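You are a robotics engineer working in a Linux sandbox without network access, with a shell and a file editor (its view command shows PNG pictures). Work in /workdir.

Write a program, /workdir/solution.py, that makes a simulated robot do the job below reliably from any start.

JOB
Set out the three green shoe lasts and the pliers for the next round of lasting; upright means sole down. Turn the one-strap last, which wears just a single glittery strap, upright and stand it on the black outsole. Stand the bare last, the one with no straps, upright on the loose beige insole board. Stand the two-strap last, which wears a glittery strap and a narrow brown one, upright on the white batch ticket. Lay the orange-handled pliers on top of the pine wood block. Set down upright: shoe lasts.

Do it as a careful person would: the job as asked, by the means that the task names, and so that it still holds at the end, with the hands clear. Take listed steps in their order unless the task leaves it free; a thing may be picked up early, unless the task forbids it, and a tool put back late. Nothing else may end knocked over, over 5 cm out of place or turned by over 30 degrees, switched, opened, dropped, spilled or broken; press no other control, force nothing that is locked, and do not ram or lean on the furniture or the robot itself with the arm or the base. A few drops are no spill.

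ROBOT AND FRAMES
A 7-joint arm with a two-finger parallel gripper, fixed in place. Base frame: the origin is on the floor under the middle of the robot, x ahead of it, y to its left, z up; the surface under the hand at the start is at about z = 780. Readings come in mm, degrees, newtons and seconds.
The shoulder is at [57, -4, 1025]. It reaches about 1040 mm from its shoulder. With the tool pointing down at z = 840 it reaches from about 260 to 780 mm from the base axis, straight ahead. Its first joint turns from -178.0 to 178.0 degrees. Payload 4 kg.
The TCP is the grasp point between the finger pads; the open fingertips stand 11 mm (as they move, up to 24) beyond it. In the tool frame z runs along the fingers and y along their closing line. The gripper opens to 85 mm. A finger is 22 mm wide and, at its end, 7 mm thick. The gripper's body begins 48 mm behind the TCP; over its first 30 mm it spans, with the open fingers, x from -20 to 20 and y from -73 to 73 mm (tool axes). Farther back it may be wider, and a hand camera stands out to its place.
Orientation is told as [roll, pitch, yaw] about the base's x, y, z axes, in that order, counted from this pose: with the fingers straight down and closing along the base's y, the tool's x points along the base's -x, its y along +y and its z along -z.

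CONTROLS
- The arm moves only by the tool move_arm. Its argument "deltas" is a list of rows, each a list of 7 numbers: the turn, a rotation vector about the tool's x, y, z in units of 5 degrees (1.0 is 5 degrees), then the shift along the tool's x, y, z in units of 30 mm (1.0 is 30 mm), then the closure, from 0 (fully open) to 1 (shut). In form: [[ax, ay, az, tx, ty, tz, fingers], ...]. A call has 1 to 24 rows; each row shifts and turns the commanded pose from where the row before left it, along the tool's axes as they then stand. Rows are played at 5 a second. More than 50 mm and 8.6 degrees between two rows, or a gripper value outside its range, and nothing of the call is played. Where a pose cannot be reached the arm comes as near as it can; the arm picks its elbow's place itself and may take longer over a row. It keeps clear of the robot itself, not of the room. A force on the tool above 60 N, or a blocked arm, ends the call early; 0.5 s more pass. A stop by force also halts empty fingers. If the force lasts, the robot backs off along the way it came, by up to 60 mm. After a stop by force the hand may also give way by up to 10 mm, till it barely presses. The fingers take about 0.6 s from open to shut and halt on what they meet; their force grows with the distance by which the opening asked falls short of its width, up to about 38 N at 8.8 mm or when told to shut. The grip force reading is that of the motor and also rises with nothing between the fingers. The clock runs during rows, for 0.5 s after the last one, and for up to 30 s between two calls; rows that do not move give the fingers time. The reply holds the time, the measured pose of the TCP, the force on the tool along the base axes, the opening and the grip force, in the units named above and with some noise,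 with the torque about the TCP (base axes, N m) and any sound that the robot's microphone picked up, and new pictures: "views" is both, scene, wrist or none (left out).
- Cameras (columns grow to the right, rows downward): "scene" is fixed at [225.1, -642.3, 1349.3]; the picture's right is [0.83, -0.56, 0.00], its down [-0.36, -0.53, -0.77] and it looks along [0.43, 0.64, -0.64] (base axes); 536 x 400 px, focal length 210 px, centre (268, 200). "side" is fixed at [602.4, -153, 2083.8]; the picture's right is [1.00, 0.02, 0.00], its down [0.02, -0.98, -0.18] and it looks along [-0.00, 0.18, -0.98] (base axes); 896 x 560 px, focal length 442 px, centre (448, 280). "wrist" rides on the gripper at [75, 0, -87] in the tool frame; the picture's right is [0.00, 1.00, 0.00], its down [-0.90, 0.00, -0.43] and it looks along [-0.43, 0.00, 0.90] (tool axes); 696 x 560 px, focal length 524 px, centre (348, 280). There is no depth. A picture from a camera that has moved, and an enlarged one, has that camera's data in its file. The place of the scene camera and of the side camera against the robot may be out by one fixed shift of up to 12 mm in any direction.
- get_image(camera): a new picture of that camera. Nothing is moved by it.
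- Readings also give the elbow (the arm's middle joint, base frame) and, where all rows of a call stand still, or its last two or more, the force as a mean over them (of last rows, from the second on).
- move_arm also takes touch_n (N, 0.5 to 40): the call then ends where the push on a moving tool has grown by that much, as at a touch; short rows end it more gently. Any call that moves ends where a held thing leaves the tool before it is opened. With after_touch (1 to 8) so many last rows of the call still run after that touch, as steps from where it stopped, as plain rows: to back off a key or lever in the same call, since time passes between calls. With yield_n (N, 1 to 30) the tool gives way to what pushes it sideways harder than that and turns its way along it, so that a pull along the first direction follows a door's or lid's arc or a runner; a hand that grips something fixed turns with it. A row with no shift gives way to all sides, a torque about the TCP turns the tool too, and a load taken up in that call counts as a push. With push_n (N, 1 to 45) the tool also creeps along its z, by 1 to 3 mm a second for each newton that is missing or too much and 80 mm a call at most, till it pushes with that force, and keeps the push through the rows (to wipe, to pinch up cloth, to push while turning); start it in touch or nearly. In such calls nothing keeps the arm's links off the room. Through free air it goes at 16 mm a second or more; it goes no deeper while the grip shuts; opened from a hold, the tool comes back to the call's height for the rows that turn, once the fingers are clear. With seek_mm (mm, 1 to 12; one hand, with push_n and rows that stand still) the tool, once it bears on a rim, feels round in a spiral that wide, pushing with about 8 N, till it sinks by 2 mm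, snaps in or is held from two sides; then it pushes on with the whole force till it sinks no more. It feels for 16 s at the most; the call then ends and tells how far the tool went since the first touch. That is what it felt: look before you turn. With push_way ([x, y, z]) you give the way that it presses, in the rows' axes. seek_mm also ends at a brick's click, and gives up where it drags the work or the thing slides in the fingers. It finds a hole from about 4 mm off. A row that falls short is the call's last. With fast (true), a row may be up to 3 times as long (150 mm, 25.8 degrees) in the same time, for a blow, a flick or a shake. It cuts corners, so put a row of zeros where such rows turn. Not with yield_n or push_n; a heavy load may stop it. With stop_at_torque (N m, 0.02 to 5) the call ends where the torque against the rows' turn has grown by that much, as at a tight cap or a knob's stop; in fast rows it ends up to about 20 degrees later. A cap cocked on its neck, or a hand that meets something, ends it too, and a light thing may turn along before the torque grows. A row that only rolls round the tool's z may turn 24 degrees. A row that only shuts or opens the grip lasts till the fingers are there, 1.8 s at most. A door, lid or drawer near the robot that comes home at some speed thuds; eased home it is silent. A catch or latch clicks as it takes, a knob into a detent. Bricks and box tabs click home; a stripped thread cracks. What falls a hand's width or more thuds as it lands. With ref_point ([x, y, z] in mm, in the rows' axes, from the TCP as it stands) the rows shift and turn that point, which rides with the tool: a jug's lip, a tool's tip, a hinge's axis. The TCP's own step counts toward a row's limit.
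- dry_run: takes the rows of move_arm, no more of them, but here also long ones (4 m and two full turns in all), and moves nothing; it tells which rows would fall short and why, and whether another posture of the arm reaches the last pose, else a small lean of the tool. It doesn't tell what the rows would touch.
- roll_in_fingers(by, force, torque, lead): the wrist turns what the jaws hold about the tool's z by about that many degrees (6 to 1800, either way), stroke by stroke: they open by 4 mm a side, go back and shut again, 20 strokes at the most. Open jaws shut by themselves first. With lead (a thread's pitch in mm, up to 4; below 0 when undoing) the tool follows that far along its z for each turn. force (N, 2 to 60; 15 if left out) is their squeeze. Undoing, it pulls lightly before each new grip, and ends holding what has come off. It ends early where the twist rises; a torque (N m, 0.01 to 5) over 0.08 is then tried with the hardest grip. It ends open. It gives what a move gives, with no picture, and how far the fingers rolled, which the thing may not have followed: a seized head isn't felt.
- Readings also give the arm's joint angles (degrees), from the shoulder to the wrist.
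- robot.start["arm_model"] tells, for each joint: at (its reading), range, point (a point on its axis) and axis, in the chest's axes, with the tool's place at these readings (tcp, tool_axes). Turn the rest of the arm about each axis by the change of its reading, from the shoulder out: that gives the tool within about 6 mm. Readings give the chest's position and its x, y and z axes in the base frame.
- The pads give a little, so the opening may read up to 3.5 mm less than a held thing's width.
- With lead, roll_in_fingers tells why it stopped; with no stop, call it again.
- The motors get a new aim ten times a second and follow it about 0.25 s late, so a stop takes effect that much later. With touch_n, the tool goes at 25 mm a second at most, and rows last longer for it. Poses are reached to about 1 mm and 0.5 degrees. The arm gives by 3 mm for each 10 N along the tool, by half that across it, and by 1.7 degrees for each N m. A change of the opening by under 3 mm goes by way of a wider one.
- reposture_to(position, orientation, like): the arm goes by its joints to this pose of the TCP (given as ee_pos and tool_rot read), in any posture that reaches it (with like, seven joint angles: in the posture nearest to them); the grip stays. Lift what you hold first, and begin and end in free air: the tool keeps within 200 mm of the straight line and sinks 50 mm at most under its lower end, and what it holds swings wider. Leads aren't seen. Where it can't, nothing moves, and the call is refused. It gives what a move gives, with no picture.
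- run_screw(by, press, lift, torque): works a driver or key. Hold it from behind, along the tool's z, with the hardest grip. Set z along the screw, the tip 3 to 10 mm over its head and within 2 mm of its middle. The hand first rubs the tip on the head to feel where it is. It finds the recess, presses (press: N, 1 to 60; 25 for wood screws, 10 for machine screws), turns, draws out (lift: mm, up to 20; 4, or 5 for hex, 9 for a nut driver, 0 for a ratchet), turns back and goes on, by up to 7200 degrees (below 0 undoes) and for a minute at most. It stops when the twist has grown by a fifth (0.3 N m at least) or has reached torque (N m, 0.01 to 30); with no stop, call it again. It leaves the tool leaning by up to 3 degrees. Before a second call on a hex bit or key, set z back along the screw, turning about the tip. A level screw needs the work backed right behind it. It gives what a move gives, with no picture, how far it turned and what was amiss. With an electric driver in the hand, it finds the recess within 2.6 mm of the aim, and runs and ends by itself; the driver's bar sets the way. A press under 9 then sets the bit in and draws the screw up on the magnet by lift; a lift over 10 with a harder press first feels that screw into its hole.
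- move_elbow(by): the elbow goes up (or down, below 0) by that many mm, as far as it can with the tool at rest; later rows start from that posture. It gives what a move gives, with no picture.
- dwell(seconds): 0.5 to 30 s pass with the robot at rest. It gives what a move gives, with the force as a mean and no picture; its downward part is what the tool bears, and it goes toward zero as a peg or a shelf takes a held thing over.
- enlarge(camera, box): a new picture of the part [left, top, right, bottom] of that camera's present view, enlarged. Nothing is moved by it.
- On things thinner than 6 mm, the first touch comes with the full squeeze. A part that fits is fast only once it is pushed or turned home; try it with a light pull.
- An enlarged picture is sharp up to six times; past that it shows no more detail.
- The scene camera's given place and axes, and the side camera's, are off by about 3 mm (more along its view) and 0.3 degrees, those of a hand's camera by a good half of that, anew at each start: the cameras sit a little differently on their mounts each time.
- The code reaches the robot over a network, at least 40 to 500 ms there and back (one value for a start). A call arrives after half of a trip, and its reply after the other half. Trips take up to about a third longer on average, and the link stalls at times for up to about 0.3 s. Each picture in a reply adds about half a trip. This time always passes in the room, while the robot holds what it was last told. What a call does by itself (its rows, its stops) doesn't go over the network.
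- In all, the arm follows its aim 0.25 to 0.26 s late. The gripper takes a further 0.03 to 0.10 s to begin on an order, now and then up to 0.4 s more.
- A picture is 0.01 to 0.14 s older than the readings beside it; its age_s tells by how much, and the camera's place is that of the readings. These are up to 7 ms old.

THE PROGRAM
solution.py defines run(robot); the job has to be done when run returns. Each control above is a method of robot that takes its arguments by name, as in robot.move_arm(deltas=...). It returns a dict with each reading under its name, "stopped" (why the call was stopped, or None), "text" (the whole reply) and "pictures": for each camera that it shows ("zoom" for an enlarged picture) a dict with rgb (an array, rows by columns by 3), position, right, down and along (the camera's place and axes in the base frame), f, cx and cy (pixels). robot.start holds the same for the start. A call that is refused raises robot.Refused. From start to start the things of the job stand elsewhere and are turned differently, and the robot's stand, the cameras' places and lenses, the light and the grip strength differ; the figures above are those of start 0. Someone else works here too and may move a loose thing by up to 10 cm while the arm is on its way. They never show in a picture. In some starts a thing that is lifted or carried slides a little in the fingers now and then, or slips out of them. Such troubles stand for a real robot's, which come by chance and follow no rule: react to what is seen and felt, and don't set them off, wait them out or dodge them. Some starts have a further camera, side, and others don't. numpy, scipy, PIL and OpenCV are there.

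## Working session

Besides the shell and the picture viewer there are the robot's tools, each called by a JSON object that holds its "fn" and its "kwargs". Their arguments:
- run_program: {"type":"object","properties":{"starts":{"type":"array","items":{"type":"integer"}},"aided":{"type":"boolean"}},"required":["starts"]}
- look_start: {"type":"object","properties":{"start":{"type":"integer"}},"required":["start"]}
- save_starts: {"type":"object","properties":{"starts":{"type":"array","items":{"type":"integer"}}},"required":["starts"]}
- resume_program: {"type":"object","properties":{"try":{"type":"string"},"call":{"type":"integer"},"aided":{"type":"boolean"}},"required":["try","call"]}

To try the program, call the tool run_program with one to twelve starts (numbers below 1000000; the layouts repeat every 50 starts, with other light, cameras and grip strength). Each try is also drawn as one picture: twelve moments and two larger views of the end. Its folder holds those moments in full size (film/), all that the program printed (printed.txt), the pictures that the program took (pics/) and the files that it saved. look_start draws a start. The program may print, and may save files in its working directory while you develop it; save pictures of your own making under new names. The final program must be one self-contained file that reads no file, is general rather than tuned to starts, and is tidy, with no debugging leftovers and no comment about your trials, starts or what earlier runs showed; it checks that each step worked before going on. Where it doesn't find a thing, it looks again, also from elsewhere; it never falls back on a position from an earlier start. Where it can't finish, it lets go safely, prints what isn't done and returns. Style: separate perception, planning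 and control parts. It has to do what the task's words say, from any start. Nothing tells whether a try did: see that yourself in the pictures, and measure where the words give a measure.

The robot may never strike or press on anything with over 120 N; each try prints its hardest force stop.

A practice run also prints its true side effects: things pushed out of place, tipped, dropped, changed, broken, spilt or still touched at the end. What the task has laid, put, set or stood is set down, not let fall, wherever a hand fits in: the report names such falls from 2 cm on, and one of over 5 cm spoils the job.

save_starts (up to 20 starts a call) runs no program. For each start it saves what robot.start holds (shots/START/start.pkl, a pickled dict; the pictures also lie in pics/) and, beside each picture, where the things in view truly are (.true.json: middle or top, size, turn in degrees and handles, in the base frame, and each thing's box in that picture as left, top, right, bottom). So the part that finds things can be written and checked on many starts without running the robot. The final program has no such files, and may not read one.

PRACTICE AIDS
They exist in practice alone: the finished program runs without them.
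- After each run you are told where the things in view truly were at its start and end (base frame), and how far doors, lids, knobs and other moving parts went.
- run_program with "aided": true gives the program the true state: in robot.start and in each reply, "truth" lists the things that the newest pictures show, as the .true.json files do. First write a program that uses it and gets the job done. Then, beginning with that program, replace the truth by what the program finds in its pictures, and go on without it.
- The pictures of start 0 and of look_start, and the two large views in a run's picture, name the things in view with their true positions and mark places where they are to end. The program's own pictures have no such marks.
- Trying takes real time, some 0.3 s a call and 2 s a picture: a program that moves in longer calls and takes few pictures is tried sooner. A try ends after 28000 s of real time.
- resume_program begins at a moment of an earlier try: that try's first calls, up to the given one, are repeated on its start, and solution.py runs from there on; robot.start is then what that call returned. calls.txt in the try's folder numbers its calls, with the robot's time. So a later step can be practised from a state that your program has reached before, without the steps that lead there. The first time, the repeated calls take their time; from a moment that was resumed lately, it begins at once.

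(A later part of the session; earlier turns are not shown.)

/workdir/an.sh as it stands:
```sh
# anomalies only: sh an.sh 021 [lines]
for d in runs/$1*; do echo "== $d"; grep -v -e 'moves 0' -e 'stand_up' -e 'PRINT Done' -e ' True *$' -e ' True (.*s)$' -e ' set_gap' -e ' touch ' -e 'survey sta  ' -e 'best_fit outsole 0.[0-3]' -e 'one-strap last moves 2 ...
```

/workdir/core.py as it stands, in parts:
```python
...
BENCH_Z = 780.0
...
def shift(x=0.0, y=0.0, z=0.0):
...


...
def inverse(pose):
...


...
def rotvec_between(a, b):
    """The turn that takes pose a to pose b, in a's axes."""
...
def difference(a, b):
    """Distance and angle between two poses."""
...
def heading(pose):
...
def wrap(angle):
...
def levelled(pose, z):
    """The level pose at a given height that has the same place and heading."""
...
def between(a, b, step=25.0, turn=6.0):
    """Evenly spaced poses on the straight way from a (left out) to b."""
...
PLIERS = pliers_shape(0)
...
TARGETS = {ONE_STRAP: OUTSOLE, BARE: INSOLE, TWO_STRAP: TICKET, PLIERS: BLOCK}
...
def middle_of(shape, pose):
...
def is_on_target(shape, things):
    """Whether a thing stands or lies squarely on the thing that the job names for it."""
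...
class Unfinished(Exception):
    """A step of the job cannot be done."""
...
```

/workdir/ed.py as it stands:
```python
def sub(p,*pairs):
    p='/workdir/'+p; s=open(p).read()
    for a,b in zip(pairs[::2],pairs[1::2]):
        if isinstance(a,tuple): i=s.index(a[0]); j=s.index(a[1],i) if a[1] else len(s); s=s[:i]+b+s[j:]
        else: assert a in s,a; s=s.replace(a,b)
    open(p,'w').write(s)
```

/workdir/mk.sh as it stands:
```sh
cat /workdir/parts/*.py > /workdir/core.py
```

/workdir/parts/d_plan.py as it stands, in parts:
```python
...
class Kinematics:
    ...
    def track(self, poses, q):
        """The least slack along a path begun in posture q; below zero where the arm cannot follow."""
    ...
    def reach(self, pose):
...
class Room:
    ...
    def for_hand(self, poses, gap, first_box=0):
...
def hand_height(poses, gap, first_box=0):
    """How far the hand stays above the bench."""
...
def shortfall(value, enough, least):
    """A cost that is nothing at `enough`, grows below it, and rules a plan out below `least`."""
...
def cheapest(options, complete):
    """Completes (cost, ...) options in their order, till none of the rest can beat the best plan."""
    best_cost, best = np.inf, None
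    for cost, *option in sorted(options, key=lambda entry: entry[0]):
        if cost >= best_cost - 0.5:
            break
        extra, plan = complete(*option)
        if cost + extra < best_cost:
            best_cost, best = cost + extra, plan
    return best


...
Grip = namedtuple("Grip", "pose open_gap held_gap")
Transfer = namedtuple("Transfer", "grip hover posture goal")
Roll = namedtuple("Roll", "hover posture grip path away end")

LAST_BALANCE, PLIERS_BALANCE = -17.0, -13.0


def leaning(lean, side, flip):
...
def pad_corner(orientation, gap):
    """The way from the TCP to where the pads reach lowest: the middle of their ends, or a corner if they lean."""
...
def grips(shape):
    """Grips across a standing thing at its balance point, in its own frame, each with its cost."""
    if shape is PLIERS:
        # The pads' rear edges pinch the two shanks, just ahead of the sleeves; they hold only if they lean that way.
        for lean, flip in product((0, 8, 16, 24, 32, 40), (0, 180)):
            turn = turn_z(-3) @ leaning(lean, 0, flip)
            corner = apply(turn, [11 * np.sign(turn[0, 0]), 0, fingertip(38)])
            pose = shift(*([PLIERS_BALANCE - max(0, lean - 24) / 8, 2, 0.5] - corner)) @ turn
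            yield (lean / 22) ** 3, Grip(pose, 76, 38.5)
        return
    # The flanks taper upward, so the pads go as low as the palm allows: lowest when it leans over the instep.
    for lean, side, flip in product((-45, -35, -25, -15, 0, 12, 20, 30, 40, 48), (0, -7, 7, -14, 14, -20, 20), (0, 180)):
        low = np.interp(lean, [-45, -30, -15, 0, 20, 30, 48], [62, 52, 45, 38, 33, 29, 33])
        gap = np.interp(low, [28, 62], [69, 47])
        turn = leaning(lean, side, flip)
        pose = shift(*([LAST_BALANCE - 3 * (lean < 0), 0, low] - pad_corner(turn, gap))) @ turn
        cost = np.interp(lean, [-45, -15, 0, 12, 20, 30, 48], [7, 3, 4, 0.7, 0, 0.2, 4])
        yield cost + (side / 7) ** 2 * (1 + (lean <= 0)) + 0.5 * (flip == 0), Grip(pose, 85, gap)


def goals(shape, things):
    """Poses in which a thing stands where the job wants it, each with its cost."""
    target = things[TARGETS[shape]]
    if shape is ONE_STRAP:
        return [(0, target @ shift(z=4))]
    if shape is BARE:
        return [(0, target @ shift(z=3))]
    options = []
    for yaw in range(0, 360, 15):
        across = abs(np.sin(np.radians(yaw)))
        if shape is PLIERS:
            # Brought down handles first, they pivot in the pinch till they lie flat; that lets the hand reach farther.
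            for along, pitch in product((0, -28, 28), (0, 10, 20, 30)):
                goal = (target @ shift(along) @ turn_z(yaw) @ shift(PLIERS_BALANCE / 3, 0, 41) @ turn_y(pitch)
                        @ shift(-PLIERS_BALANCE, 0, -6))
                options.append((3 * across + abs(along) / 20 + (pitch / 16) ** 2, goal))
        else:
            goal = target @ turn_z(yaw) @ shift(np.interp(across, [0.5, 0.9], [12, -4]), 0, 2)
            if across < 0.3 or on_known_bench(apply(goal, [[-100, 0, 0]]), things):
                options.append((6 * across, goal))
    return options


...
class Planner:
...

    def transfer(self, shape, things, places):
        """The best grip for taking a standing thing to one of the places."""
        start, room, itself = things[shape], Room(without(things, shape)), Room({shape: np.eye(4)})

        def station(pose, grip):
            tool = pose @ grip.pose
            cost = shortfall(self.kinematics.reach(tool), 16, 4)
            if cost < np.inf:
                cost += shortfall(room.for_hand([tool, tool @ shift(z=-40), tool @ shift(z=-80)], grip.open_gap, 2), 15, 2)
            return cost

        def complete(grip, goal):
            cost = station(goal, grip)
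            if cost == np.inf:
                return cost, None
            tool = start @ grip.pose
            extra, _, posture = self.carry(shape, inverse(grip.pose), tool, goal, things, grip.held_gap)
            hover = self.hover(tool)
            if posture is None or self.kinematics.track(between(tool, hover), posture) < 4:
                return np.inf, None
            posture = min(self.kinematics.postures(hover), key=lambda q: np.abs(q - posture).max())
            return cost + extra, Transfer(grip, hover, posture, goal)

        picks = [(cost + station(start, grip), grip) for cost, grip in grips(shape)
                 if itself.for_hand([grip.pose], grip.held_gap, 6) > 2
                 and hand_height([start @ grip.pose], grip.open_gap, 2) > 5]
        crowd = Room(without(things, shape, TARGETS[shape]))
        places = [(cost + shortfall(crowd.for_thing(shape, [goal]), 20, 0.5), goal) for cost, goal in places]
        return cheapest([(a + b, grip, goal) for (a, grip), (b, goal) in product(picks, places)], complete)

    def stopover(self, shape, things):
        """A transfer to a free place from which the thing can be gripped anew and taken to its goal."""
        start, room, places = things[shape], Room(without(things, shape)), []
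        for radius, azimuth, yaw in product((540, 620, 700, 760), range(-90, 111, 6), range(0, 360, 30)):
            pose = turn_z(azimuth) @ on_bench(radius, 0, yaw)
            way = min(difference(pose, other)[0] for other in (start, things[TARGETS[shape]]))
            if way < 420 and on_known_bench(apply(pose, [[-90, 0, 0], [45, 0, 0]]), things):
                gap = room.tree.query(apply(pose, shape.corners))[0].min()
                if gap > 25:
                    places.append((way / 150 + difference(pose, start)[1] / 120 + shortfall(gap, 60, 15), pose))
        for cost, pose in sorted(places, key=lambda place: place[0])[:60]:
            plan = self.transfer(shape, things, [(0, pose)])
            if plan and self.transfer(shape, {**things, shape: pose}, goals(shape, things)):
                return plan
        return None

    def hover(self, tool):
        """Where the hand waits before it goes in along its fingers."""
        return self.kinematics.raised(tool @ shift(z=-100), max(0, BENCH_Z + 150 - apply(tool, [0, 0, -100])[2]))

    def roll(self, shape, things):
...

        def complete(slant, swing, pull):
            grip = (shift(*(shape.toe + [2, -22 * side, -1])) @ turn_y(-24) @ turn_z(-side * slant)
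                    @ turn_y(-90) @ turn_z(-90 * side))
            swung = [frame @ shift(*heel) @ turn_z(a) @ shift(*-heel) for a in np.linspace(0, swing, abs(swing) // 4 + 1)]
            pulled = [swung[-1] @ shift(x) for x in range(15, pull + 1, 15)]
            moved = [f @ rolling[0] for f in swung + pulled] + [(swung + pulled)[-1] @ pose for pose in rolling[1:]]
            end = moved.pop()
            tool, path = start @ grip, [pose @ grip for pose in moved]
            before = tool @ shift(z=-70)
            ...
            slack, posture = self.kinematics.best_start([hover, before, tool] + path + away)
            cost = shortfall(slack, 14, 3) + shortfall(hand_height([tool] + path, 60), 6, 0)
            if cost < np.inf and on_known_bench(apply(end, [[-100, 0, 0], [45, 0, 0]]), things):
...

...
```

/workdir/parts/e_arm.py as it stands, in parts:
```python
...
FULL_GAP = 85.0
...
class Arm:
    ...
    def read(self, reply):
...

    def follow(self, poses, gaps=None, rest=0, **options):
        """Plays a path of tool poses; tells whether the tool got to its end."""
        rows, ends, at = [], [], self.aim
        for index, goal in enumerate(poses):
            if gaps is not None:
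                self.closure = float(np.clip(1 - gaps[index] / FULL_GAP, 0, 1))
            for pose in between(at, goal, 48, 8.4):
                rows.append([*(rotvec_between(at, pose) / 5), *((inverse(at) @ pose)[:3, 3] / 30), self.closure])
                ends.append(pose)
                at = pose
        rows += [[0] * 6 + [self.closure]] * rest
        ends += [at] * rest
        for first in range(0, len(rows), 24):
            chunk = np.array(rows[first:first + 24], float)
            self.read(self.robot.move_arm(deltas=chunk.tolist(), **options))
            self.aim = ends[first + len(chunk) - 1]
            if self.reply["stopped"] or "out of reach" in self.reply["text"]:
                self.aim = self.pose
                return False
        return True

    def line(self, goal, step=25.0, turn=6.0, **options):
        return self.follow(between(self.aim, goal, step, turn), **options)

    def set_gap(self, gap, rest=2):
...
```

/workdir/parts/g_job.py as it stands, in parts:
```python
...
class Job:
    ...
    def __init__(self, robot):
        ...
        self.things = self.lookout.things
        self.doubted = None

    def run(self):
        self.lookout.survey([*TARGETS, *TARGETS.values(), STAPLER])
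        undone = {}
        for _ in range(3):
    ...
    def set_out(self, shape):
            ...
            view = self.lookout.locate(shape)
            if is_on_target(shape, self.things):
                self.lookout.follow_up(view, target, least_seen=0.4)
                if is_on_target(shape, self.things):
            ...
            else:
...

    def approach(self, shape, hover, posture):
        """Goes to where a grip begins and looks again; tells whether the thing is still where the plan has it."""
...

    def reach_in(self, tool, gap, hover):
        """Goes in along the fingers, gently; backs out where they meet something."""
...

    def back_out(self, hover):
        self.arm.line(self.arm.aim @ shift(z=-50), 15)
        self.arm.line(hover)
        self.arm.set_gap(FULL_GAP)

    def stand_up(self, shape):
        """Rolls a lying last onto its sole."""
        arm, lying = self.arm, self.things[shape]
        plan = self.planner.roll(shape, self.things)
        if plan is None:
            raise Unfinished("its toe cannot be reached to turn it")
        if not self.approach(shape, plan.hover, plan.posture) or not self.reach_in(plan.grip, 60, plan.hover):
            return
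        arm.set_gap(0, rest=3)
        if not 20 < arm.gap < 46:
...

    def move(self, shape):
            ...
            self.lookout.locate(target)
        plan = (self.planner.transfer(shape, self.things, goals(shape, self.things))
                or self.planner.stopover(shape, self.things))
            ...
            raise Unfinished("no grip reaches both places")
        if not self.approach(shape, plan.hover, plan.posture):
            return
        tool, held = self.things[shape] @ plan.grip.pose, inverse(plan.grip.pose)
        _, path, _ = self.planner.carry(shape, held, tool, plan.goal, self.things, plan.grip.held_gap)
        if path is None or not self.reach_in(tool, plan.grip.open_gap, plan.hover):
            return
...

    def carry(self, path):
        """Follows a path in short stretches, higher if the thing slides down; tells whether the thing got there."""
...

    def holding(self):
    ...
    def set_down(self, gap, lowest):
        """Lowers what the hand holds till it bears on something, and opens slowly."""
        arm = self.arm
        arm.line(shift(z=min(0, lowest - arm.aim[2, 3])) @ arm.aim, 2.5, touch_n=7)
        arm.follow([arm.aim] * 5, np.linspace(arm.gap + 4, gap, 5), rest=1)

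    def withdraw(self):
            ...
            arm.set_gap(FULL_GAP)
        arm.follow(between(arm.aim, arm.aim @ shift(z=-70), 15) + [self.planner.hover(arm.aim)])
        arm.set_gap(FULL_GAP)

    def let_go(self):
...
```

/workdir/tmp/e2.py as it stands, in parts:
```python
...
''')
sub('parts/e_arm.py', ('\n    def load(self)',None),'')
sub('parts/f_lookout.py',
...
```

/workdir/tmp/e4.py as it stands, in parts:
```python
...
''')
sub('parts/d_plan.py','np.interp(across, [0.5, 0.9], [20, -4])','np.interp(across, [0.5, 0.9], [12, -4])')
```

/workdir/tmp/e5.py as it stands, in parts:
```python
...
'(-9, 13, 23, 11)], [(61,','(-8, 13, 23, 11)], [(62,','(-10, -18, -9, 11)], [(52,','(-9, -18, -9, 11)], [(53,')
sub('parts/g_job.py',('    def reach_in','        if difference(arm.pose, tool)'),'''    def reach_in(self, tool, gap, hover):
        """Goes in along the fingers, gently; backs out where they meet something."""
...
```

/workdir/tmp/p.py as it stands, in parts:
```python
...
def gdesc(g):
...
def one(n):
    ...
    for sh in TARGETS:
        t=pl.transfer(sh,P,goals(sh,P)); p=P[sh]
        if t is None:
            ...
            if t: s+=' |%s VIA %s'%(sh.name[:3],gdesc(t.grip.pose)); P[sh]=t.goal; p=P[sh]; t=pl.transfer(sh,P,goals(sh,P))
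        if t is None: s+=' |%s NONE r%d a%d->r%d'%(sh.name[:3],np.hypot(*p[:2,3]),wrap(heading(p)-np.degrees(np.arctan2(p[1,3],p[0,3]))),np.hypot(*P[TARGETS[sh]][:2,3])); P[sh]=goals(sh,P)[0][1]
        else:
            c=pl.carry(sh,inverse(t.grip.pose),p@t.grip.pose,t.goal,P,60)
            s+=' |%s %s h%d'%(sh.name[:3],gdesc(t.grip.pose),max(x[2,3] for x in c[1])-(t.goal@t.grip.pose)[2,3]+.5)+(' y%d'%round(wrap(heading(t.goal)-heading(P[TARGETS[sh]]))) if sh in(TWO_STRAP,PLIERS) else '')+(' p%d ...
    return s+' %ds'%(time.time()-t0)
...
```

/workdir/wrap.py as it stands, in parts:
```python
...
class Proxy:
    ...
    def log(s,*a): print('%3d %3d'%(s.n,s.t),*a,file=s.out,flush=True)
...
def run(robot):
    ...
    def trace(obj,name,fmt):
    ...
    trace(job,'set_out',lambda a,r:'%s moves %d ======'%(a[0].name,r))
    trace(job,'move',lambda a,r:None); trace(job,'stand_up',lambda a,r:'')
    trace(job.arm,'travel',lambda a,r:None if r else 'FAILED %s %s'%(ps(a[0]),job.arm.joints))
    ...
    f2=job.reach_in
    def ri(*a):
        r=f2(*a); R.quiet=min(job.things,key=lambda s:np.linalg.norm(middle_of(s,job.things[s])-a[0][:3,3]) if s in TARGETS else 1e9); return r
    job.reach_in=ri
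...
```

{"fn": "run_program", "kwargs": {"starts": [8,3], "aided": true}}

```text
start 8: the program ran to its end; ended at 570 s after 346 calls; force stops 0; side effects: none; picture: runs/025_start8/film.png
truly, at the start (base frame, mm): one-strap shoe last middle [766.0, 424.0, 812.0], turned -116.0 degrees; right outsole middle [444.0, 117.0, 782.0], turned -45.0 degrees; left-foot bare last middle [319.0, 751.0, 830.0], turned 126.0 degrees; left insole board middle [138.0, 558.0, 804.0], turned -10.0 degrees; two-strap shoe last middle [579.0, 573.0, 832.0], turned 41.0 degrees; batch ticket middle [549.0, 224.0, 781.0], turned -38.0 degrees; lasting pliers middle [729.0, 69.0, 787.0], turned -45.0 degrees; pine test block middle [1020.0, 162.0, 797.0], turned 5.0 degrees
truly, at the end (base frame, mm): one-strap shoe last middle [766.0, 424.0, 812.0], turned -116.0 degrees; right outsole middle [444.0, 117.0, 782.0], turned -45.0 degrees; left-foot bare last middle [333.0, 747.0, 830.0], turned 122.0 degrees; left insole board middle [138.0, 558.0, 804.0], turned -10.0 degrees; two-strap shoe last middle [573.0, 575.0, 832.0], turned 43.0 degrees; batch ticket middle [549.0, 224.0, 781.0], turned -38.0 degrees; lasting pliers middle [729.0, 69.0, 787.0], turned -45.0 degrees; pine test block middle [1020.0, 162.0, 797.0], turned 5.0 degrees; wide heel band middle [850.0, 671.0, 798.0]; instep strap middle [558.0, 927.0, 781.0]
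truly, parts that move: pliers handle turns from 0 (shut) to 32 (open) degrees: 1.5 at the start, 1.5 to 1.5 on the way, 1.5 at the end

start 3: the program ran to its end; ended at 686 s after 419 calls; force stops 0; side effects: none; picture: runs/025_start3/film.png
truly, at the start (base frame, mm): one-strap shoe last middle [731.0, 389.0, 812.0], turned -116.0 degrees; right outsole middle [420.0, 101.0, 782.0], turned 146.0 degrees; left-foot bare last middle [245.0, 791.0, 830.0], turned 113.0 degrees; left insole board middle [159.0, 423.0, 804.0], turned 25.0 degrees; two-strap shoe last middle [542.0, 438.0, 832.0], turned 42.0 degrees; batch ticket middle [465.0, 235.0, 781.0], turned -48.0 degrees; lasting pliers middle [615.0, -128.0, 787.0], turned 135.0 degrees; pine test block middle [678.0, 36.0, 797.0], turned -69.0 degrees; pliers handle middle [607.0, -140.0, 786.0], turned to 1.5 degrees (shut 0.0, open 32.0)
truly, at the end (base frame, mm): one-strap shoe last middle [731.0, 389.0, 812.0], turned -116.0 degrees; right outsole middle [420.0, 101.0, 782.0], turned 146.0 degrees; left-foot bare last middle [252.0, 795.0, 830.0], turned 115.0 degrees; left insole board middle [159.0, 423.0, 804.0], turned 25.0 degrees; two-strap shoe last middle [542.0, 437.0, 832.0], turned 42.0 degrees; batch ticket middle [465.0, 235.0, 781.0], turned -48.0 degrees; lasting pliers middle [615.0, -128.0, 787.0], turned 135.0 degrees; pine test block middle [678.0, 36.0, 797.0], turned -69.0 degrees; wide heel band middle [815.0, 636.0, 798.0]
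truly, parts that move: pliers handle turns from 0 (shut) to 32 (open) degrees: 1.5 at the start, 1.5 to 1.5 on the way, 1.5 at the end
```

```bash
cd /workdir && cat runs/025_start8/log.txt runs/025_start3/log.txt | sed 's/\.\([] ]\)/\1/g'
```

```text
left-foot bare last
l-50 s0 x-38 z50 c-3  ok gap 52.3 52.3 52.3 F20 tilt 1 d [ 3  0 -4] drift 0.5 0.3
l-50 s0 x-48 z50 c-1  ok gap 54.0 54.0 53.6 F19 tilt 3 d [ 1 -1 -4] drift 2.5 0.4
l-45 s0 x-36 z47 c0 short -3 ok gap 53.9 53.9 53.7 F20 tilt 3 d [-0 -0 -4] drift 1.8 0.5
l-45 s0 x-44 z47 c1 short -1 ok gap 54.2 54.2 54.2 F20 tilt 3 d [-0  0 -4] drift 1.8 0.2
l-45 s-7 x-42 z47 c1 short -4 ok gap 53.7 53.7 50.1 F20 tilt 13 d [ -1  -0 -17] drift 0.4 0.2
l-35 s0 x-36 z43 c-1  ok gap 58.1 58.1 58.1 F20 tilt 1 d [-0 -0 -3] drift 1.6 0.5
l-35 s0 x-44 z43 c0  ok gap 58.0 58.0 58.0 F19 tilt 1 d [-0  0 -3] drift 1.3 0.1
l-35 s-14 x-38 z43 c0 short -2 ok gap 56.9 54.0 51.9 F19 tilt 12 d [  0  -1 -15] drift 1.2 0.1
l-25 s0 x-33 z39 c-1  ok gap 60.2 60.2 60.1 F19 tilt 2 d [ 2  3 -4] drift 1.6 0.4
l-25 s-14 x-33 z39 c1 short -3 ok gap 59.7 57.2 56.9 F19 tilt 15 d [  1  -4 -13] drift 0.8 0.2
two-strap shoe last
l-50 s0 x-38 z50 c0 short -4 ok gap 52.8 52.8 52.2 F20 tilt 3 d [-1  1 -4] drift 1.4 0.1
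l-50 s0 x-48 z50 c0  ok gap 53.9 53.2 51.4 F19 tilt 16 d [ -2   1 -18] drift 1.4 0.4
l-45 s0 x-36 z47 c1 short -6 ok gap 53.0 53.0 53.0 F20 tilt 6 d [-1 -1 -4] drift 0.8 0.2
l-45 s0 x-44 z47 c0 short -2 ok gap 54.3 54.2 54.2 F19 tilt 4 d [ 1  1 -4] drift 0.4 0.3
l-45 s14 x-42 z47 c1 short -4 ok gap 53.6 53.1 50.8 F19 tilt 12 d [  1   4 -18] drift 2.8 0.5
l-45 s-7 x-42 z47 c1 short -4 ok gap 54.0 53.6 53.4 F19 tilt 6 d [-1 -0 -6] drift 3.0 0.4
l-35 s0 x-36 z43 c1 short -5 ok gap 56.0 56.0 56.0 F19 tilt 4 d [ 1 -2 -2] drift 2.2 0.1
l-35 s0 x-44 z43 c1 short -2 ok gap 56.1 56.1 56.1 F20 tilt 4 d [-2 -1 -4] drift 0.7 0.2
l-35 s7 x-38 z43 c2 short -5 ok gap 56.0 55.3 55.3 F20 tilt 3 d [-0  1 -2] drift 0.2 0.5
l-35 s-14 x-38 z43 c1 short -4 ok gap 56.0 54.4 54.0 F19 tilt 11 d [ -1  -4 -10] drift 1.4 0.1
l-25 s0 x-33 z39 c1 short -4 ok gap 58.1 58.1 58.1 F19 tilt 5 d [ 0 -1 -4] drift 1.2 0.1
l-25 s7 x-33 z39 c2 short -5 ok gap 57.5 57.1 57.1 F20 tilt 7 d [ 2  1 -6] drift 0.6 0.2
l-25 s-14 x-33 z39 c1 short -5 ok gap 58.1 55.8 55.8 F19 tilt 14 d [  0  -3 -14] drift 1.6 0.5
l-15 s0 x-24 z36 c2 short -5 ok gap 60.7 60.7 60.4 F19 tilt 3 d [-1  1 -2] drift 2.0 0.5
l-15 s0 x-32 z36 c1 short -5 ok gap 60.0 59.7 59.7 F19 tilt 4 d [ 1 -1 -2] drift 0.5 0.2
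l-15 s20 x-30 z36 c2 short -4 ok gap 61.9 57.3 57.3 F16 tilt 9 d [  1   0 -10] drift 1.4 0.6
left-foot bare last
l-50 s0 x-38 z50 c0 short -4 ok gap 51.9 51.9 51.9 F24 tilt 3 d [-2  1 -5] drift 1.3 0.2
l-50 s0 x-48 z50 c-1  ok gap 53.5 53.5 53.0 F24 tilt 4 d [ 1 -1 -5] drift 1.2 0.2
l-45 s0 x-36 z47 c0 short -4 ok gap 54.2 53.6 53.6 F25 tilt 3 d [ 1 -1 -4] drift 1.8 0.1
l-45 s0 x-44 z47 c0 short -0 ok gap 55.1 55.1 54.7 F24 tilt 1 d [ 1 -0  1] drift 2.6 0.3
l-45 s14 x-42 z47 c3 short -5 ok gap 52.6 50.7 37.8 F24 tilt 3 d [  9   7 -23] drift 1.1 0.3
l-45 s-7 x-42 z47 c1 short -4 ok gap 53.8 51.2 44.0 F25 tilt 6 d [  2  -1 -22] drift 1.8 0.3
l-35 s0 x-36 z43 c0 short -1 ok gap 57.2 56.8 56.8 F24 tilt 4 d [ 0  0 -6] drift 0.8 0.3
l-35 s0 x-44 z43 c0  ok gap 57.4 57.4 57.4 F24 tilt 2 d [ 1 -1 -3] drift 1.5 0.5
l-35 s7 x-38 z43 c-2  ok gap 57.5 57.5 57.5 F25 tilt 1 d [-1  0 -4] drift 0.8 0.5
l-35 s-14 x-38 z43 c0 short -3 ok gap 57.1 53.6 48.4 F25 tilt 11 d [  4  -3 -17] drift 2.3 0.5
l-25 s0 x-33 z39 c-1  ok gap 60.4 59.9 59.9 F24 tilt 2 d [ 1 -0 -4] drift 2.3 0.3
l-25 s7 x-33 z39 c1 short -2 ok gap 59.7 59.7 59.0 F25 tilt 4 d [-1  0 -4] drift 1.5 0.1
l-25 s-14 x-33 z39 c1 short -3 ok gap 59.2 55.2 41.1 F24 tilt 5 d [  4  -3 -22] drift 1.4 0.4
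two-strap shoe last
l-50 s0 x-38 z50 c0 short -3 ok gap 51.9 51.9 51.6 F25 tilt 5 d [ 0 -1 -6] drift 1.0 0.6
l-50 s0 x-48 z50 c0  ok gap 53.0 52.9 49.7 F24 tilt 14 d [ -2  -2 -18] drift 1.5 0.4
l-45 s0 x-36 z47 c1 short -6 ok gap 53.1 52.6 52.5 F24 tilt 7 d [ 2 -1 -8] drift 2.8 0.4
l-45 s0 x-44 z47 c-2  ok gap 55.0 55.0 53.7 F24 tilt 5 d [-1 -1 -8] drift 2.1 0.4
l-45 s14 x-42 z47 c1 short -4 ok gap 53.2 51.6 47.7 F24 tilt 10 d [  1   4 -18] drift 0.6 0.7
l-45 s-7 x-42 z47 c0 short -4 ok gap 54.3 53.4 36.6 F25 tilt 0 d [ 12   1 -24] drift 0.8 0.1
l-35 s0 x-36 z43 c1 short -4 ok gap 56.3 56.1 56.1 F25 tilt 3 d [-2  1 -2] drift 0.7 0.1
l-35 s0 x-44 z43 c1 short -3 ok gap 56.1 56.1 56.1 F24 tilt 4 d [ 1  1 -4] drift 1.7 0.3
l-35 s7 x-38 z43 c2 short -4 ok gap 56.0 55.6 55.6 F24 tilt 4 d [ 1 -1 -4] drift 1.0 0.6
l-35 s-14 x-38 z43 c1 short -5 ok gap 55.6 53.3 46.5 F24 tilt 10 d [  4  -4 -18] drift 0.7 0.4
l-25 s0 x-33 z39 c1 short -5 ok gap 58.0 58.0 57.3 F24 tilt 6 d [ 1 -2 -6] drift 1.1 0.3
l-25 s7 x-33 z39 c2 short -5 ok gap 57.9 57.8 57.8 F24 tilt 5 d [ 1 -1 -4] drift 0.8 0.2
l-25 s-14 x-33 z39 c1 short -6 ok gap 57.9 54.8 48.8 F25 tilt 10 d [  4  -1 -18] drift 1.5 0.5
l-15 s0 x-24 z36 c2 short -5 ok gap 60.8 60.8 60.3 F24 tilt 5 d [ 1 -1 -2] drift 1.1 0.1
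l-15 s0 x-32 z36 c1 short -4 ok gap 60.0 59.5 59.5 F24 tilt 5 d [-1  1 -2] drift 2.0 0.4
l-15 s20 x-30 z36 c2 short -4 ok gap 59.5 56.3 53.0 F22 tilt 15 d [  1   3 -16] drift 1.2 0.4
l0 s0 x-22 z32 c2 short -5 ok gap 64.4 62.7 44.8 F24 tilt 0 d [ -2   5 -24] drift 2.5 0.4
l0 s0 x-29 z32 c3 short -7 ok gap 61.9 61.9 61.9 F24 tilt 0 d [ 1 -1 -0] drift 0.8 0.2
l12 s0 x-22 z28 c2 short -6 ok gap 65.3 65.3 65.3 F24 tilt 0 d [ 1  0 -0] drift 0.4 0.3
l12 s14 x-22 z28 c2 short -5 ok gap 64.6 64.6 64.6 F24 tilt 0 d [-1 -0 -2] drift 2.3 0.4
```

```bash
cd /workdir && cat > tmp/e.py <<'E'
from ed import sub
sub('parts/d_plan.py',
'Transfer = namedtuple("Transfer", "grip hover posture goal")','Transfer = namedtuple("Transfer", "cost grip hover posture goal")',
'LAST_BALANCE, PLIERS_BALANCE = -17.0, -13.0\n','''PLIERS_BALANCE = -13.0
# Grips on a last by the hand's lean toward the toe: where along the last the pads end, how low, and the cost.
# The flanks taper upward and widen toward the ball, so the pads go as low as the palm allows, and behind the waist.
LAST_GRIPS = [(-52, -41, 53, 4.5), (-45, -41, 49, 3), (-35, -39, 44, 2), (-25, -34, 40, 2), (-15, -29, 38, 2),
              (0, -29, 35, 3), (12, -23, 30, .7), (20, -20, 26, 0), (30, -18, 22, .2), (40, -19, 20, 1), (48, -19, 22, 3)]
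POOR_PLAN = 14
''',
('    # The flanks taper upward, so the pads go as low as the palm allows: lowest','\n\ndef goals'),
'''    for (lean, along, low, cost), side, flip in product(LAST_GRIPS, (0, -7, 7, -14, 14, -20, 20), (0, 180)):
        gap = np.interp(low, [20, 53], [72, 52]) - 2 * (shape is not BARE)
        turn = leaning(lean, side, flip)
        pose = shift(*([along, 0, low + 2 * (shape is not BARE)] - pad_corner(turn, gap))) @ turn
        yield cost + (side / 7) ** 2 * (1 if lean > 0 else 4) + 0.5 * (flip == 0), Grip(pose, 85, gap)
''',
'''    def transfer(self, shape, things, places):
        """The best grip for taking a standing thing to one of the places."""
''','''    def next_move(self, shape, things, tried):
        """The transfer that takes a standing thing to its goal, or to a stopover if that allows far better grips."""
        direct = self.transfer(shape, things, goals(shape, things), tried)
        if direct and direct.cost < POOR_PLAN:
            return direct
        return self.stopover(shape, things, tried, direct.cost - 4 if direct else np.inf) or direct

    def transfer(self, shape, things, places, tried):
        """The best grip for taking a standing thing to one of the places; grips that were tried count as worse."""
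''',
'''            cost = shortfall(self.kinematics.reach(tool), 16, 4)
            if cost < np.inf:
''','''            cost = shortfall(self.kinematics.reach(tool), 16, 4)
            if cost < np.inf:
                cost += shortfall(self.kinematics.reach(self.backed(tool)), 10, 4)
''',
'''        def complete(grip, goal):
            cost = station(goal, grip)
            if cost == np.inf:
                return cost, None
''','''        def complete(cost, grip, goal):
            cost += station(goal, grip)
            if cost == np.inf:
                return cost, None
''',
'''            hover = self.hover(tool)
            if posture is None or self.kinematics.track(between(tool, hover), posture) < 4:
''','''            back, hover = self.backed(tool), self.hover(tool)
            if posture is None or self.kinematics.track(between(tool, back) + between(back, hover), posture) < 4:
''',
'return cost + extra, Transfer(grip, hover, posture, goal)','return cost + extra, Transfer(cost + extra, grip, hover, posture, goal)',
'''        picks = [(cost + station(start, grip), grip) for cost, grip in grips(shape)
                 if itself.for_hand([grip.pose], grip.held_gap, 6) > 2
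''','''        picks = [(cost + station(start, grip) + 2 * sum(difference(grip.pose, other.pose)[1] < 9 for other in tried), grip)
                 for cost, grip in grips(shape) if itself.for_hand([grip.pose], grip.held_gap, 8) > 2
''',
'''    def stopover(self, shape, things):
        """A transfer to a free place from which the thing can be gripped anew and taken to its goal."""
''','''    def stopover(self, shape, things, tried, limit):
        """A transfer to a free place from which the thing can be taken on to its goal, both at a cost below the limit."""
''',
'''            plan = self.transfer(shape, things, [(0, pose)])
            if plan and self.transfer(shape, {**things, shape: pose}, goals(shape, things)):
                return plan
''','''            first = self.transfer(shape, things, [(0, pose)], tried)
            if first and first.cost < limit:
                second = self.transfer(shape, {**things, shape: pose}, goals(shape, things), [])
                if second and second.cost < limit:
                    return first
''',
'''    def hover(self, tool):
''','''    def backed(self, tool):
        """The hand drawn back from a grip: along its fingers, or upward where the reach asks for that."""
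        upward = tool[2, :3] * [1, 0, 1]
        options = [tool @ shift(z=-70), tool @ shift(*(70 * upward / np.linalg.norm(upward)))]
        return max(options, key=lambda pose: min(10, self.kinematics.reach(pose)))

    def hover(self, tool):
''',
'''        extra, plan = complete(*option)
        if cost + extra < best_cost:
            best_cost, best = cost + extra, plan
''','''        cost, plan = complete(cost, *option)
        if cost < best_cost:
            best_cost, best = cost, plan
''',
'def complete(slant, swing, pull):','def complete(cost, slant, swing, pull):',
'cost = shortfall(slack, 14, 3) + shortfall(hand_height([tool] + path, 60), 6, 0)','cost += shortfall(slack, 14, 3) + shortfall(hand_height([tool] + path, 60), 6, 0)',
)
sub('tmp/p.py',
("        t=pl.transfer(sh,P,goals(sh,P)); p=P[sh]","        if t is None: s+=' |%s NONE"),
'''        t=pl.next_move(sh,P,[]); p=P[sh]
        if t and not any(np.allclose(t.goal,g) for _,g in goals(sh,P)):
            s+=' |%s VIA %s c%d'%(sh.name[:3],gdesc(t.grip.pose),t.cost); P[sh]=t.goal; p=P[sh]; t=pl.next_move(sh,P,[])
''',
"""s+=' |%s %s h%d'%(sh.name[:3],gdesc(t.grip.pose),""","""s+=' |%s %s c%d h%d'%(sh.name[:3],gdesc(t.grip.pose),t.cost,""",
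"+(' y%d'%round(wrap(heading(t.goal)-heading(P[TARGETS[sh]]))) if sh in(TWO_STRAP,PLIERS) else '')","",
)
E
python tmp/e.py 2>&1 || PYTHONPATH=. python tmp/e.py; time OMP_NUM_THREADS=1 ./py tmp/p.py 'range(30)' | sed 's/ s0//g' | cut -c1-3,22-
```

```text
 0 7 |one l20 H c0 h45 |bar l-35 T c2 h45 |two l-35 T c2 h45 |pli l16 s-1 H c2 h61 p10 5s
 1 2 |one l20 T c0 h45 |bar l12 s-14 H c6 h45 |two l-15 T c2 h45 |pli l0 H c0 h45 p0 5s
 2 6 |one l20 s7 H c2 h75 |bar l12 T c1 h45 |two l12 T c1 h45 |pli l24 s-1 H c4 h61 p10 4s
 3 6 |one l20 H c0 h45 |bar l-35 T c2 h75 |two l12 T c1 h45 |pli l0 H c0 h45 p0 4s
 4 7 |one l20 T c1 h110 |bar l-15 T c2 h75 |two l-35 T c5 h45 |pli l24 s-1 H c4 h61 p10 4s
 5  |one l20 T c0 h75 |bar l20 H c1 h75 |two l-35 T c2 h45 |pli l16 s-1 H c1 h45 p0 7s
 6  |one l20 T c0 h45 |bar l20 T c1 h75 |two l20 T c2 h45 |pli l16 s-1 H c2 h61 p10 2s
 7  |one l20 H c1 h45 |bar VIA l-35 T c2 |bar l-25 T c2 h45 |two l-35 T c2 h45 |pli l16 s-1 H c1 h61 p10 8s
 8  |one l20 T c0 h45 |bar l-35 T c2 h75 |two l-35 T c2 h45 |pli VIA l0 H c1 |pli l24 s-1 H c5 h92 p30 8s
 9 5 |one l20 T c0 h75 |bar l20 T c0 h45 |two l12 T c1 h45 |pli l16 s-1 H c3 h61 p10 5s
10 6 |one l20 T c0 h75 |bar l-25 H c2 h45 |two l12 T c1 h45 |pli l24 s-1 H c5 h77 p20 5s
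11 7 |one l20 H c0 h45 |bar l20 T c0 h45 |two l20 T c0 h45 |pli l24 s-1 H c2 h61 p10 5s
12 5 |one l20 T c1 h110 |bar l20 s-7 H c1 h45 |two l-35 T c2 h45 |pli l0 T c0 h45 p0 3s
13 5 |one l20 H c1 h45 |bar l12 s20 H c9 h45 |two l-35 T c2 h45 |pli l16 s-1 H c1 h61 p10 5s
14  |one l20 H c0 h45 |bar l12 s7 H c2 h45 |two l20 T c0 h45 |pli l8 T c1 h61 p10 6s
15  |one l48 s14 H c11 h75 |bar l-15 T c2 h45 |two l-35 T c2 h45 |pli l16 s-1 H c2 h61 p10 3s
16 7 |one l20 T c1 h150 |bar VIA l12 T c1 |bar l-45 T c3 h45 |two l-15 T c3 h110 |pli l24 s-1 H c2 h61 p10 15s
17 5 |one l20 T c0 h45 |bar l-15 T c2 h75 |two l-25 T c6 h45 |pli l24 s-1 H c4 h61 p10 2s
18 58 |one l20 T c1 h150 |bar l-52 T c6 h75 |two l-25 T c3 h110 |pli l24 s-1 H c4 h61 p10 6s
19  |one l20 T c0 h45 |bar l20 s7 T c1 h75 |two l-35 T c2 h45 |pli l8 H c2 h77 p20 2s
20 1 |one l20 T c1 h150 |bar VIA l-45 T c3 |bar l20 s-14 H c4 h45 |two l-35 T c2 h45 |pli l16 s-1 H c2 h61 p10 8s
21  |one l20 H c1 h45 |bar l-25 s7 T c7 h75 |two l12 T c1 h45 |pli l16 s-1 H c4 h61 p10 6s
22 6 |one l20 T c0 h45 |bar l12 s7 T c2 h75 |two l-35 s7 T c6 h45 |pli l16 s-1 H c1 h61 p10 2s
23 1 |one l20 H c0 h45 |bar l-25 H c4 h110 |two l-35 T c2 h45 |pli l16 s-1 T c1 h61 p10 3s
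24  |one l20 T c1 h110 |bar l30 T c0 h45 |two l20 T c3 h45 |pli l16 s-1 H c2 h61 p10 4s
25  |one l20 T c0 h45 |bar l20 s14 T c4 h45 |two l20 T c2 h45 |pli l8 H c0 h45 p0 1s
26 7 |one l20 T c1 h150 |bar l30 H c1 h45 |two l-35 T c2 h45 |pli l16 s-1 H c4 h126 p10 9s
27 7 |one l20 T c1 h150 |bar l20 T c0 h45 |two l12 T c1 h45 |pli l16 s-1 H c0 h45 p0 6s
28  |one l20 T c0 h45 |bar VIA l-35 T c2 |bar l0 s7 H c7 h45 |two l20 T c0 h45 |pli l16 s-1 H c2 h61 p10 5s
29 2 |one l20 T c0 h75 |bar l-35 T c2 h45 |two l12 T c1 h110 |pli l0 T c2 h61 p10 4s
real	1m26.064s
user	2m46.527s
sys	0m0.568s
```

```bash
cd /workdir && cat > tmp/e.py <<'E'
from ed import sub
sub('parts/e_arm.py',
('    def follow(self','    def line(self'),
'''    def follow(self, poses, gaps=None, rest=0, **options):
        """Plays a path of tool poses; tells whether the tool got to its end."""
        closures = [self.closure] * len(poses) if gaps is None else np.clip(1 - np.array(gaps) / FULL_GAP, 0, 1)
        steps = list(zip(poses, closures))
        steps += steps[-1:] * rest
        while steps:
            rows = []
            while steps and len(rows) < 24:
                goal, self.closure = steps[0]
                pose, *further = between(self.aim, goal, 48, 8.4)
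                rows.append([*(rotvec_between(self.aim, pose) / 5), *((inverse(self.aim) @ pose)[:3, 3] / 30), self.closure])
                self.aim, steps = pose, steps if further else steps[1:]
            self.read(self.robot.move_arm(deltas=np.array(rows, float).tolist(), **options))
            distance, angle = difference(self.aim, self.pose)
            stopped, fell_short = self.reply["stopped"], "out of reach" in self.reply["text"]
            if stopped or fell_short or distance > 2 or angle > 0.7:  # rows are relative, so errors would add up
                self.aim = self.pose
            if stopped or (fell_short and (distance > 6 or angle > 2)):
                return False
        return True

''')
sub('parts/g_job.py',
'''        self.doubted = None

    def run''','''        self.doubted = None
        self.tried = {shape: [] for shape in TARGETS}
        self.dropped = set()

    def run''',
'''            if is_on_target(shape, self.things):
                self.lookout.follow_up''','''            if is_on_target(shape, self.things) and shape not in self.dropped:
                self.lookout.follow_up''',
('    def reach_in(self','    def back_out'),
'''    def reach_in(self, back, tool, gap, allowance):
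        """Goes in to a grip gently; backs out if the hand meets something earlier than allowed."""
        arm, hover = self.arm, self.arm.aim
        if gap < FULL_GAP:
            arm.set_gap(gap)
        arm.line(back, 10, touch_n=5)
        if difference(arm.pose, back)[0] < 5:
            arm.line(tool, 8, touch_n=5, rest=1)
        if difference(arm.pose, tool)[0] < allowance:
            return True
        self.back_out(hover)
        return False

''',
'''        self.arm.line(self.arm.aim @ shift(z=-50), 15)
''','''        self.arm.line(self.planner.backed(self.arm.aim), 15)
''',
'''        if not self.approach(shape, plan.hover, plan.posture) or not self.reach_in(plan.grip, 60, plan.hover):
            return
''','''        if not self.approach(shape, plan.hover, plan.posture):
            return
        if not self.reach_in(plan.grip @ shift(z=-70), plan.grip, 60, allowance=5):
            return
''',
'arm, lying = self.arm, self.things[shape]\n        plan','arm = self.arm\n        plan',
('        plan = (self.planner.transfer','    def carry(self'),
'''        plan = self.planner.next_move(shape, self.things, self.tried[shape])
        if plan is None:
            raise Unfinished("no grip reaches both places")
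        if not self.approach(shape, plan.hover, plan.posture):
            return
        self.tried[shape].append(plan.grip)
        if not self.grasp(shape, plan):
            return
        tool = arm.aim
        short = inverse(self.things[shape] @ plan.grip.pose) @ tool
        held = inverse(tool) @ self.things[shape]
        path = [pose @ short for pose in plan.path]
        end = plan.goal
        if not self.carry(path):
            end = self.things[shape]
            if self.holding():
                reached = np.argmin([sum(difference(pose, arm.pose)) for pose in path])
                self.carry([arm.aim] + [pose for pose in path[reached::-1] if pose[2, 3] > tool[2, 3] + 25])
        self.dropped.add(shape)
        if self.holding() and self.set_down(plan.grip.open_gap, (end @ inverse(held))[2, 3] - 12):
            self.dropped.remove(shape)
        on_block = shape is PLIERS and end[2, 3] > BENCH_Z + 20 and shape not in self.dropped
        self.things[shape] = levelled(arm.pose @ held, BENCH_Z + 35 * on_block)
        self.withdraw()

    def grasp(self, shape, plan):
        """Closes the fingers on a standing thing; tells whether they hold as much as they should."""
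        tool, slender = self.things[shape] @ plan.grip.pose, shape is PLIERS
        if not self.reach_in(self.planner.backed(tool), tool, plan.grip.open_gap, allowance=5 if slender else 10):
            return False
        self.arm.set_gap(0, rest=3)
        if abs(self.arm.gap - plan.grip.held_gap) < (5 if slender else 9):
            return True
        self.arm.set_gap(plan.grip.open_gap)
        self.back_out(plan.hover)
        return False

''',
'''        """Lowers what the hand holds till it bears on something, and opens slowly."""''','''        """Lowers what the hand holds till it bears on something, and opens slowly; tells whether it held till then."""''',
'''        arm.follow([arm.aim] * 5, np.linspace(arm.gap + 4, gap, 5), rest=1)
''','''        held = self.holding()
        arm.follow([arm.aim] * 5, np.linspace(arm.gap + 4, gap, 5), rest=1)
        return held
''',
'''        arm.follow(between(arm.aim, arm.aim @ shift(z=-70), 15) + [self.planner.hover(arm.aim)])
        arm.set_gap(FULL_GAP)
''','''        self.back_out(self.planner.hover(arm.aim))
''',
'''        self.arm.line(self.planner.backed(self.arm.aim), 15)
        self.arm.line(hover)
        self.arm.set_gap(FULL_GAP)
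''','''        arm, back = self.arm, self.planner.backed(self.arm.aim)
        arm.follow(between(arm.aim, back, 15) + between(back, hover))
        arm.set_gap(FULL_GAP)
''')
sub('parts/d_plan.py',
'"cost grip hover posture goal"','"cost grip hover posture path goal"',
'extra, _, posture = self.carry','extra, path, posture = self.carry',
'Transfer(cost + extra, grip, hover, posture, goal)','Transfer(cost + extra, grip, hover, posture, path, goal)')
sub('wrap.py',
"np.linalg.norm(middle_of(s,job.things[s])-a[0][:3,3])","np.linalg.norm(middle_of(s,job.things[s])-a[1][:3,3])",
"    trace(job,'move',lambda a,r:None);","""    f4=job.arm.read
    def rd(o):
        f4(o); d=difference(job.arm.aim,job.arm.pose)
        if d[0]>7 and not o['stopped']: R.log('  drift %.0f %.1f'%d)
    job.arm.read=rd
    trace(job,'carry',lambda a,r:'%s gap %.0f'%(r,job.arm.gap))
    trace(job,'move',lambda a,r:None);""")
E
PYTHONPATH=. python tmp/e.py; sh mk.sh; cat > solution.py <<'E'
import sys; sys.path.insert(0,'/workdir')
from wrap import run
E
sed -n '/def stand_up/,/def move/p' parts/g_job.py
```

```text
    def stand_up(self, shape):
        """Rolls a lying last onto its sole."""
        arm = self.arm
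        plan = self.planner.roll(shape, self.things)
        if plan is None:
            raise Unfinished("its toe cannot be reached to turn it")
        if not self.approach(shape, plan.hover, plan.posture):
            return
        if not self.reach_in(plan.grip @ shift(z=-70), plan.grip, 60, allowance=5):
            return
        arm.set_gap(0, rest=3)
        if not 20 < arm.gap < 46:
            arm.set_gap(60)
            return self.back_out(plan.hover)
        if arm.follow(between(arm.aim, plan.path[0], 4) + plan.path[1:], rest=2):
            self.things[shape] = plan.end
        gap = arm.gap
        arm.follow([shift(z=-3 * k) @ arm.aim for k in (1, 2, 3, 4) for _ in range(3)],
                   [gap + 9 * k for k in (1, 2, 3, 4) for _ in range(3)], rest=2)
        offset = shift(*(arm.aim[:3, 3] - plan.path[-1][:3, 3])) @ shift(z=6)
        arm.follow([offset @ pose for pose in plan.away])
        arm.set_gap(FULL_GAP)

    def move(self, shape):
```

```bash
cd /workdir && sed -i 's/def ri(\*a):/def ri(*a,**k):/; s/r=f2(\*a);/r=f2(*a,**k);/' wrap.py && sed -i "s/-e ' set_gap'/-e ' set_gap' -e 'carry True'/" an.sh && ./py -c "import wrap"
```

```text
(no output)
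```

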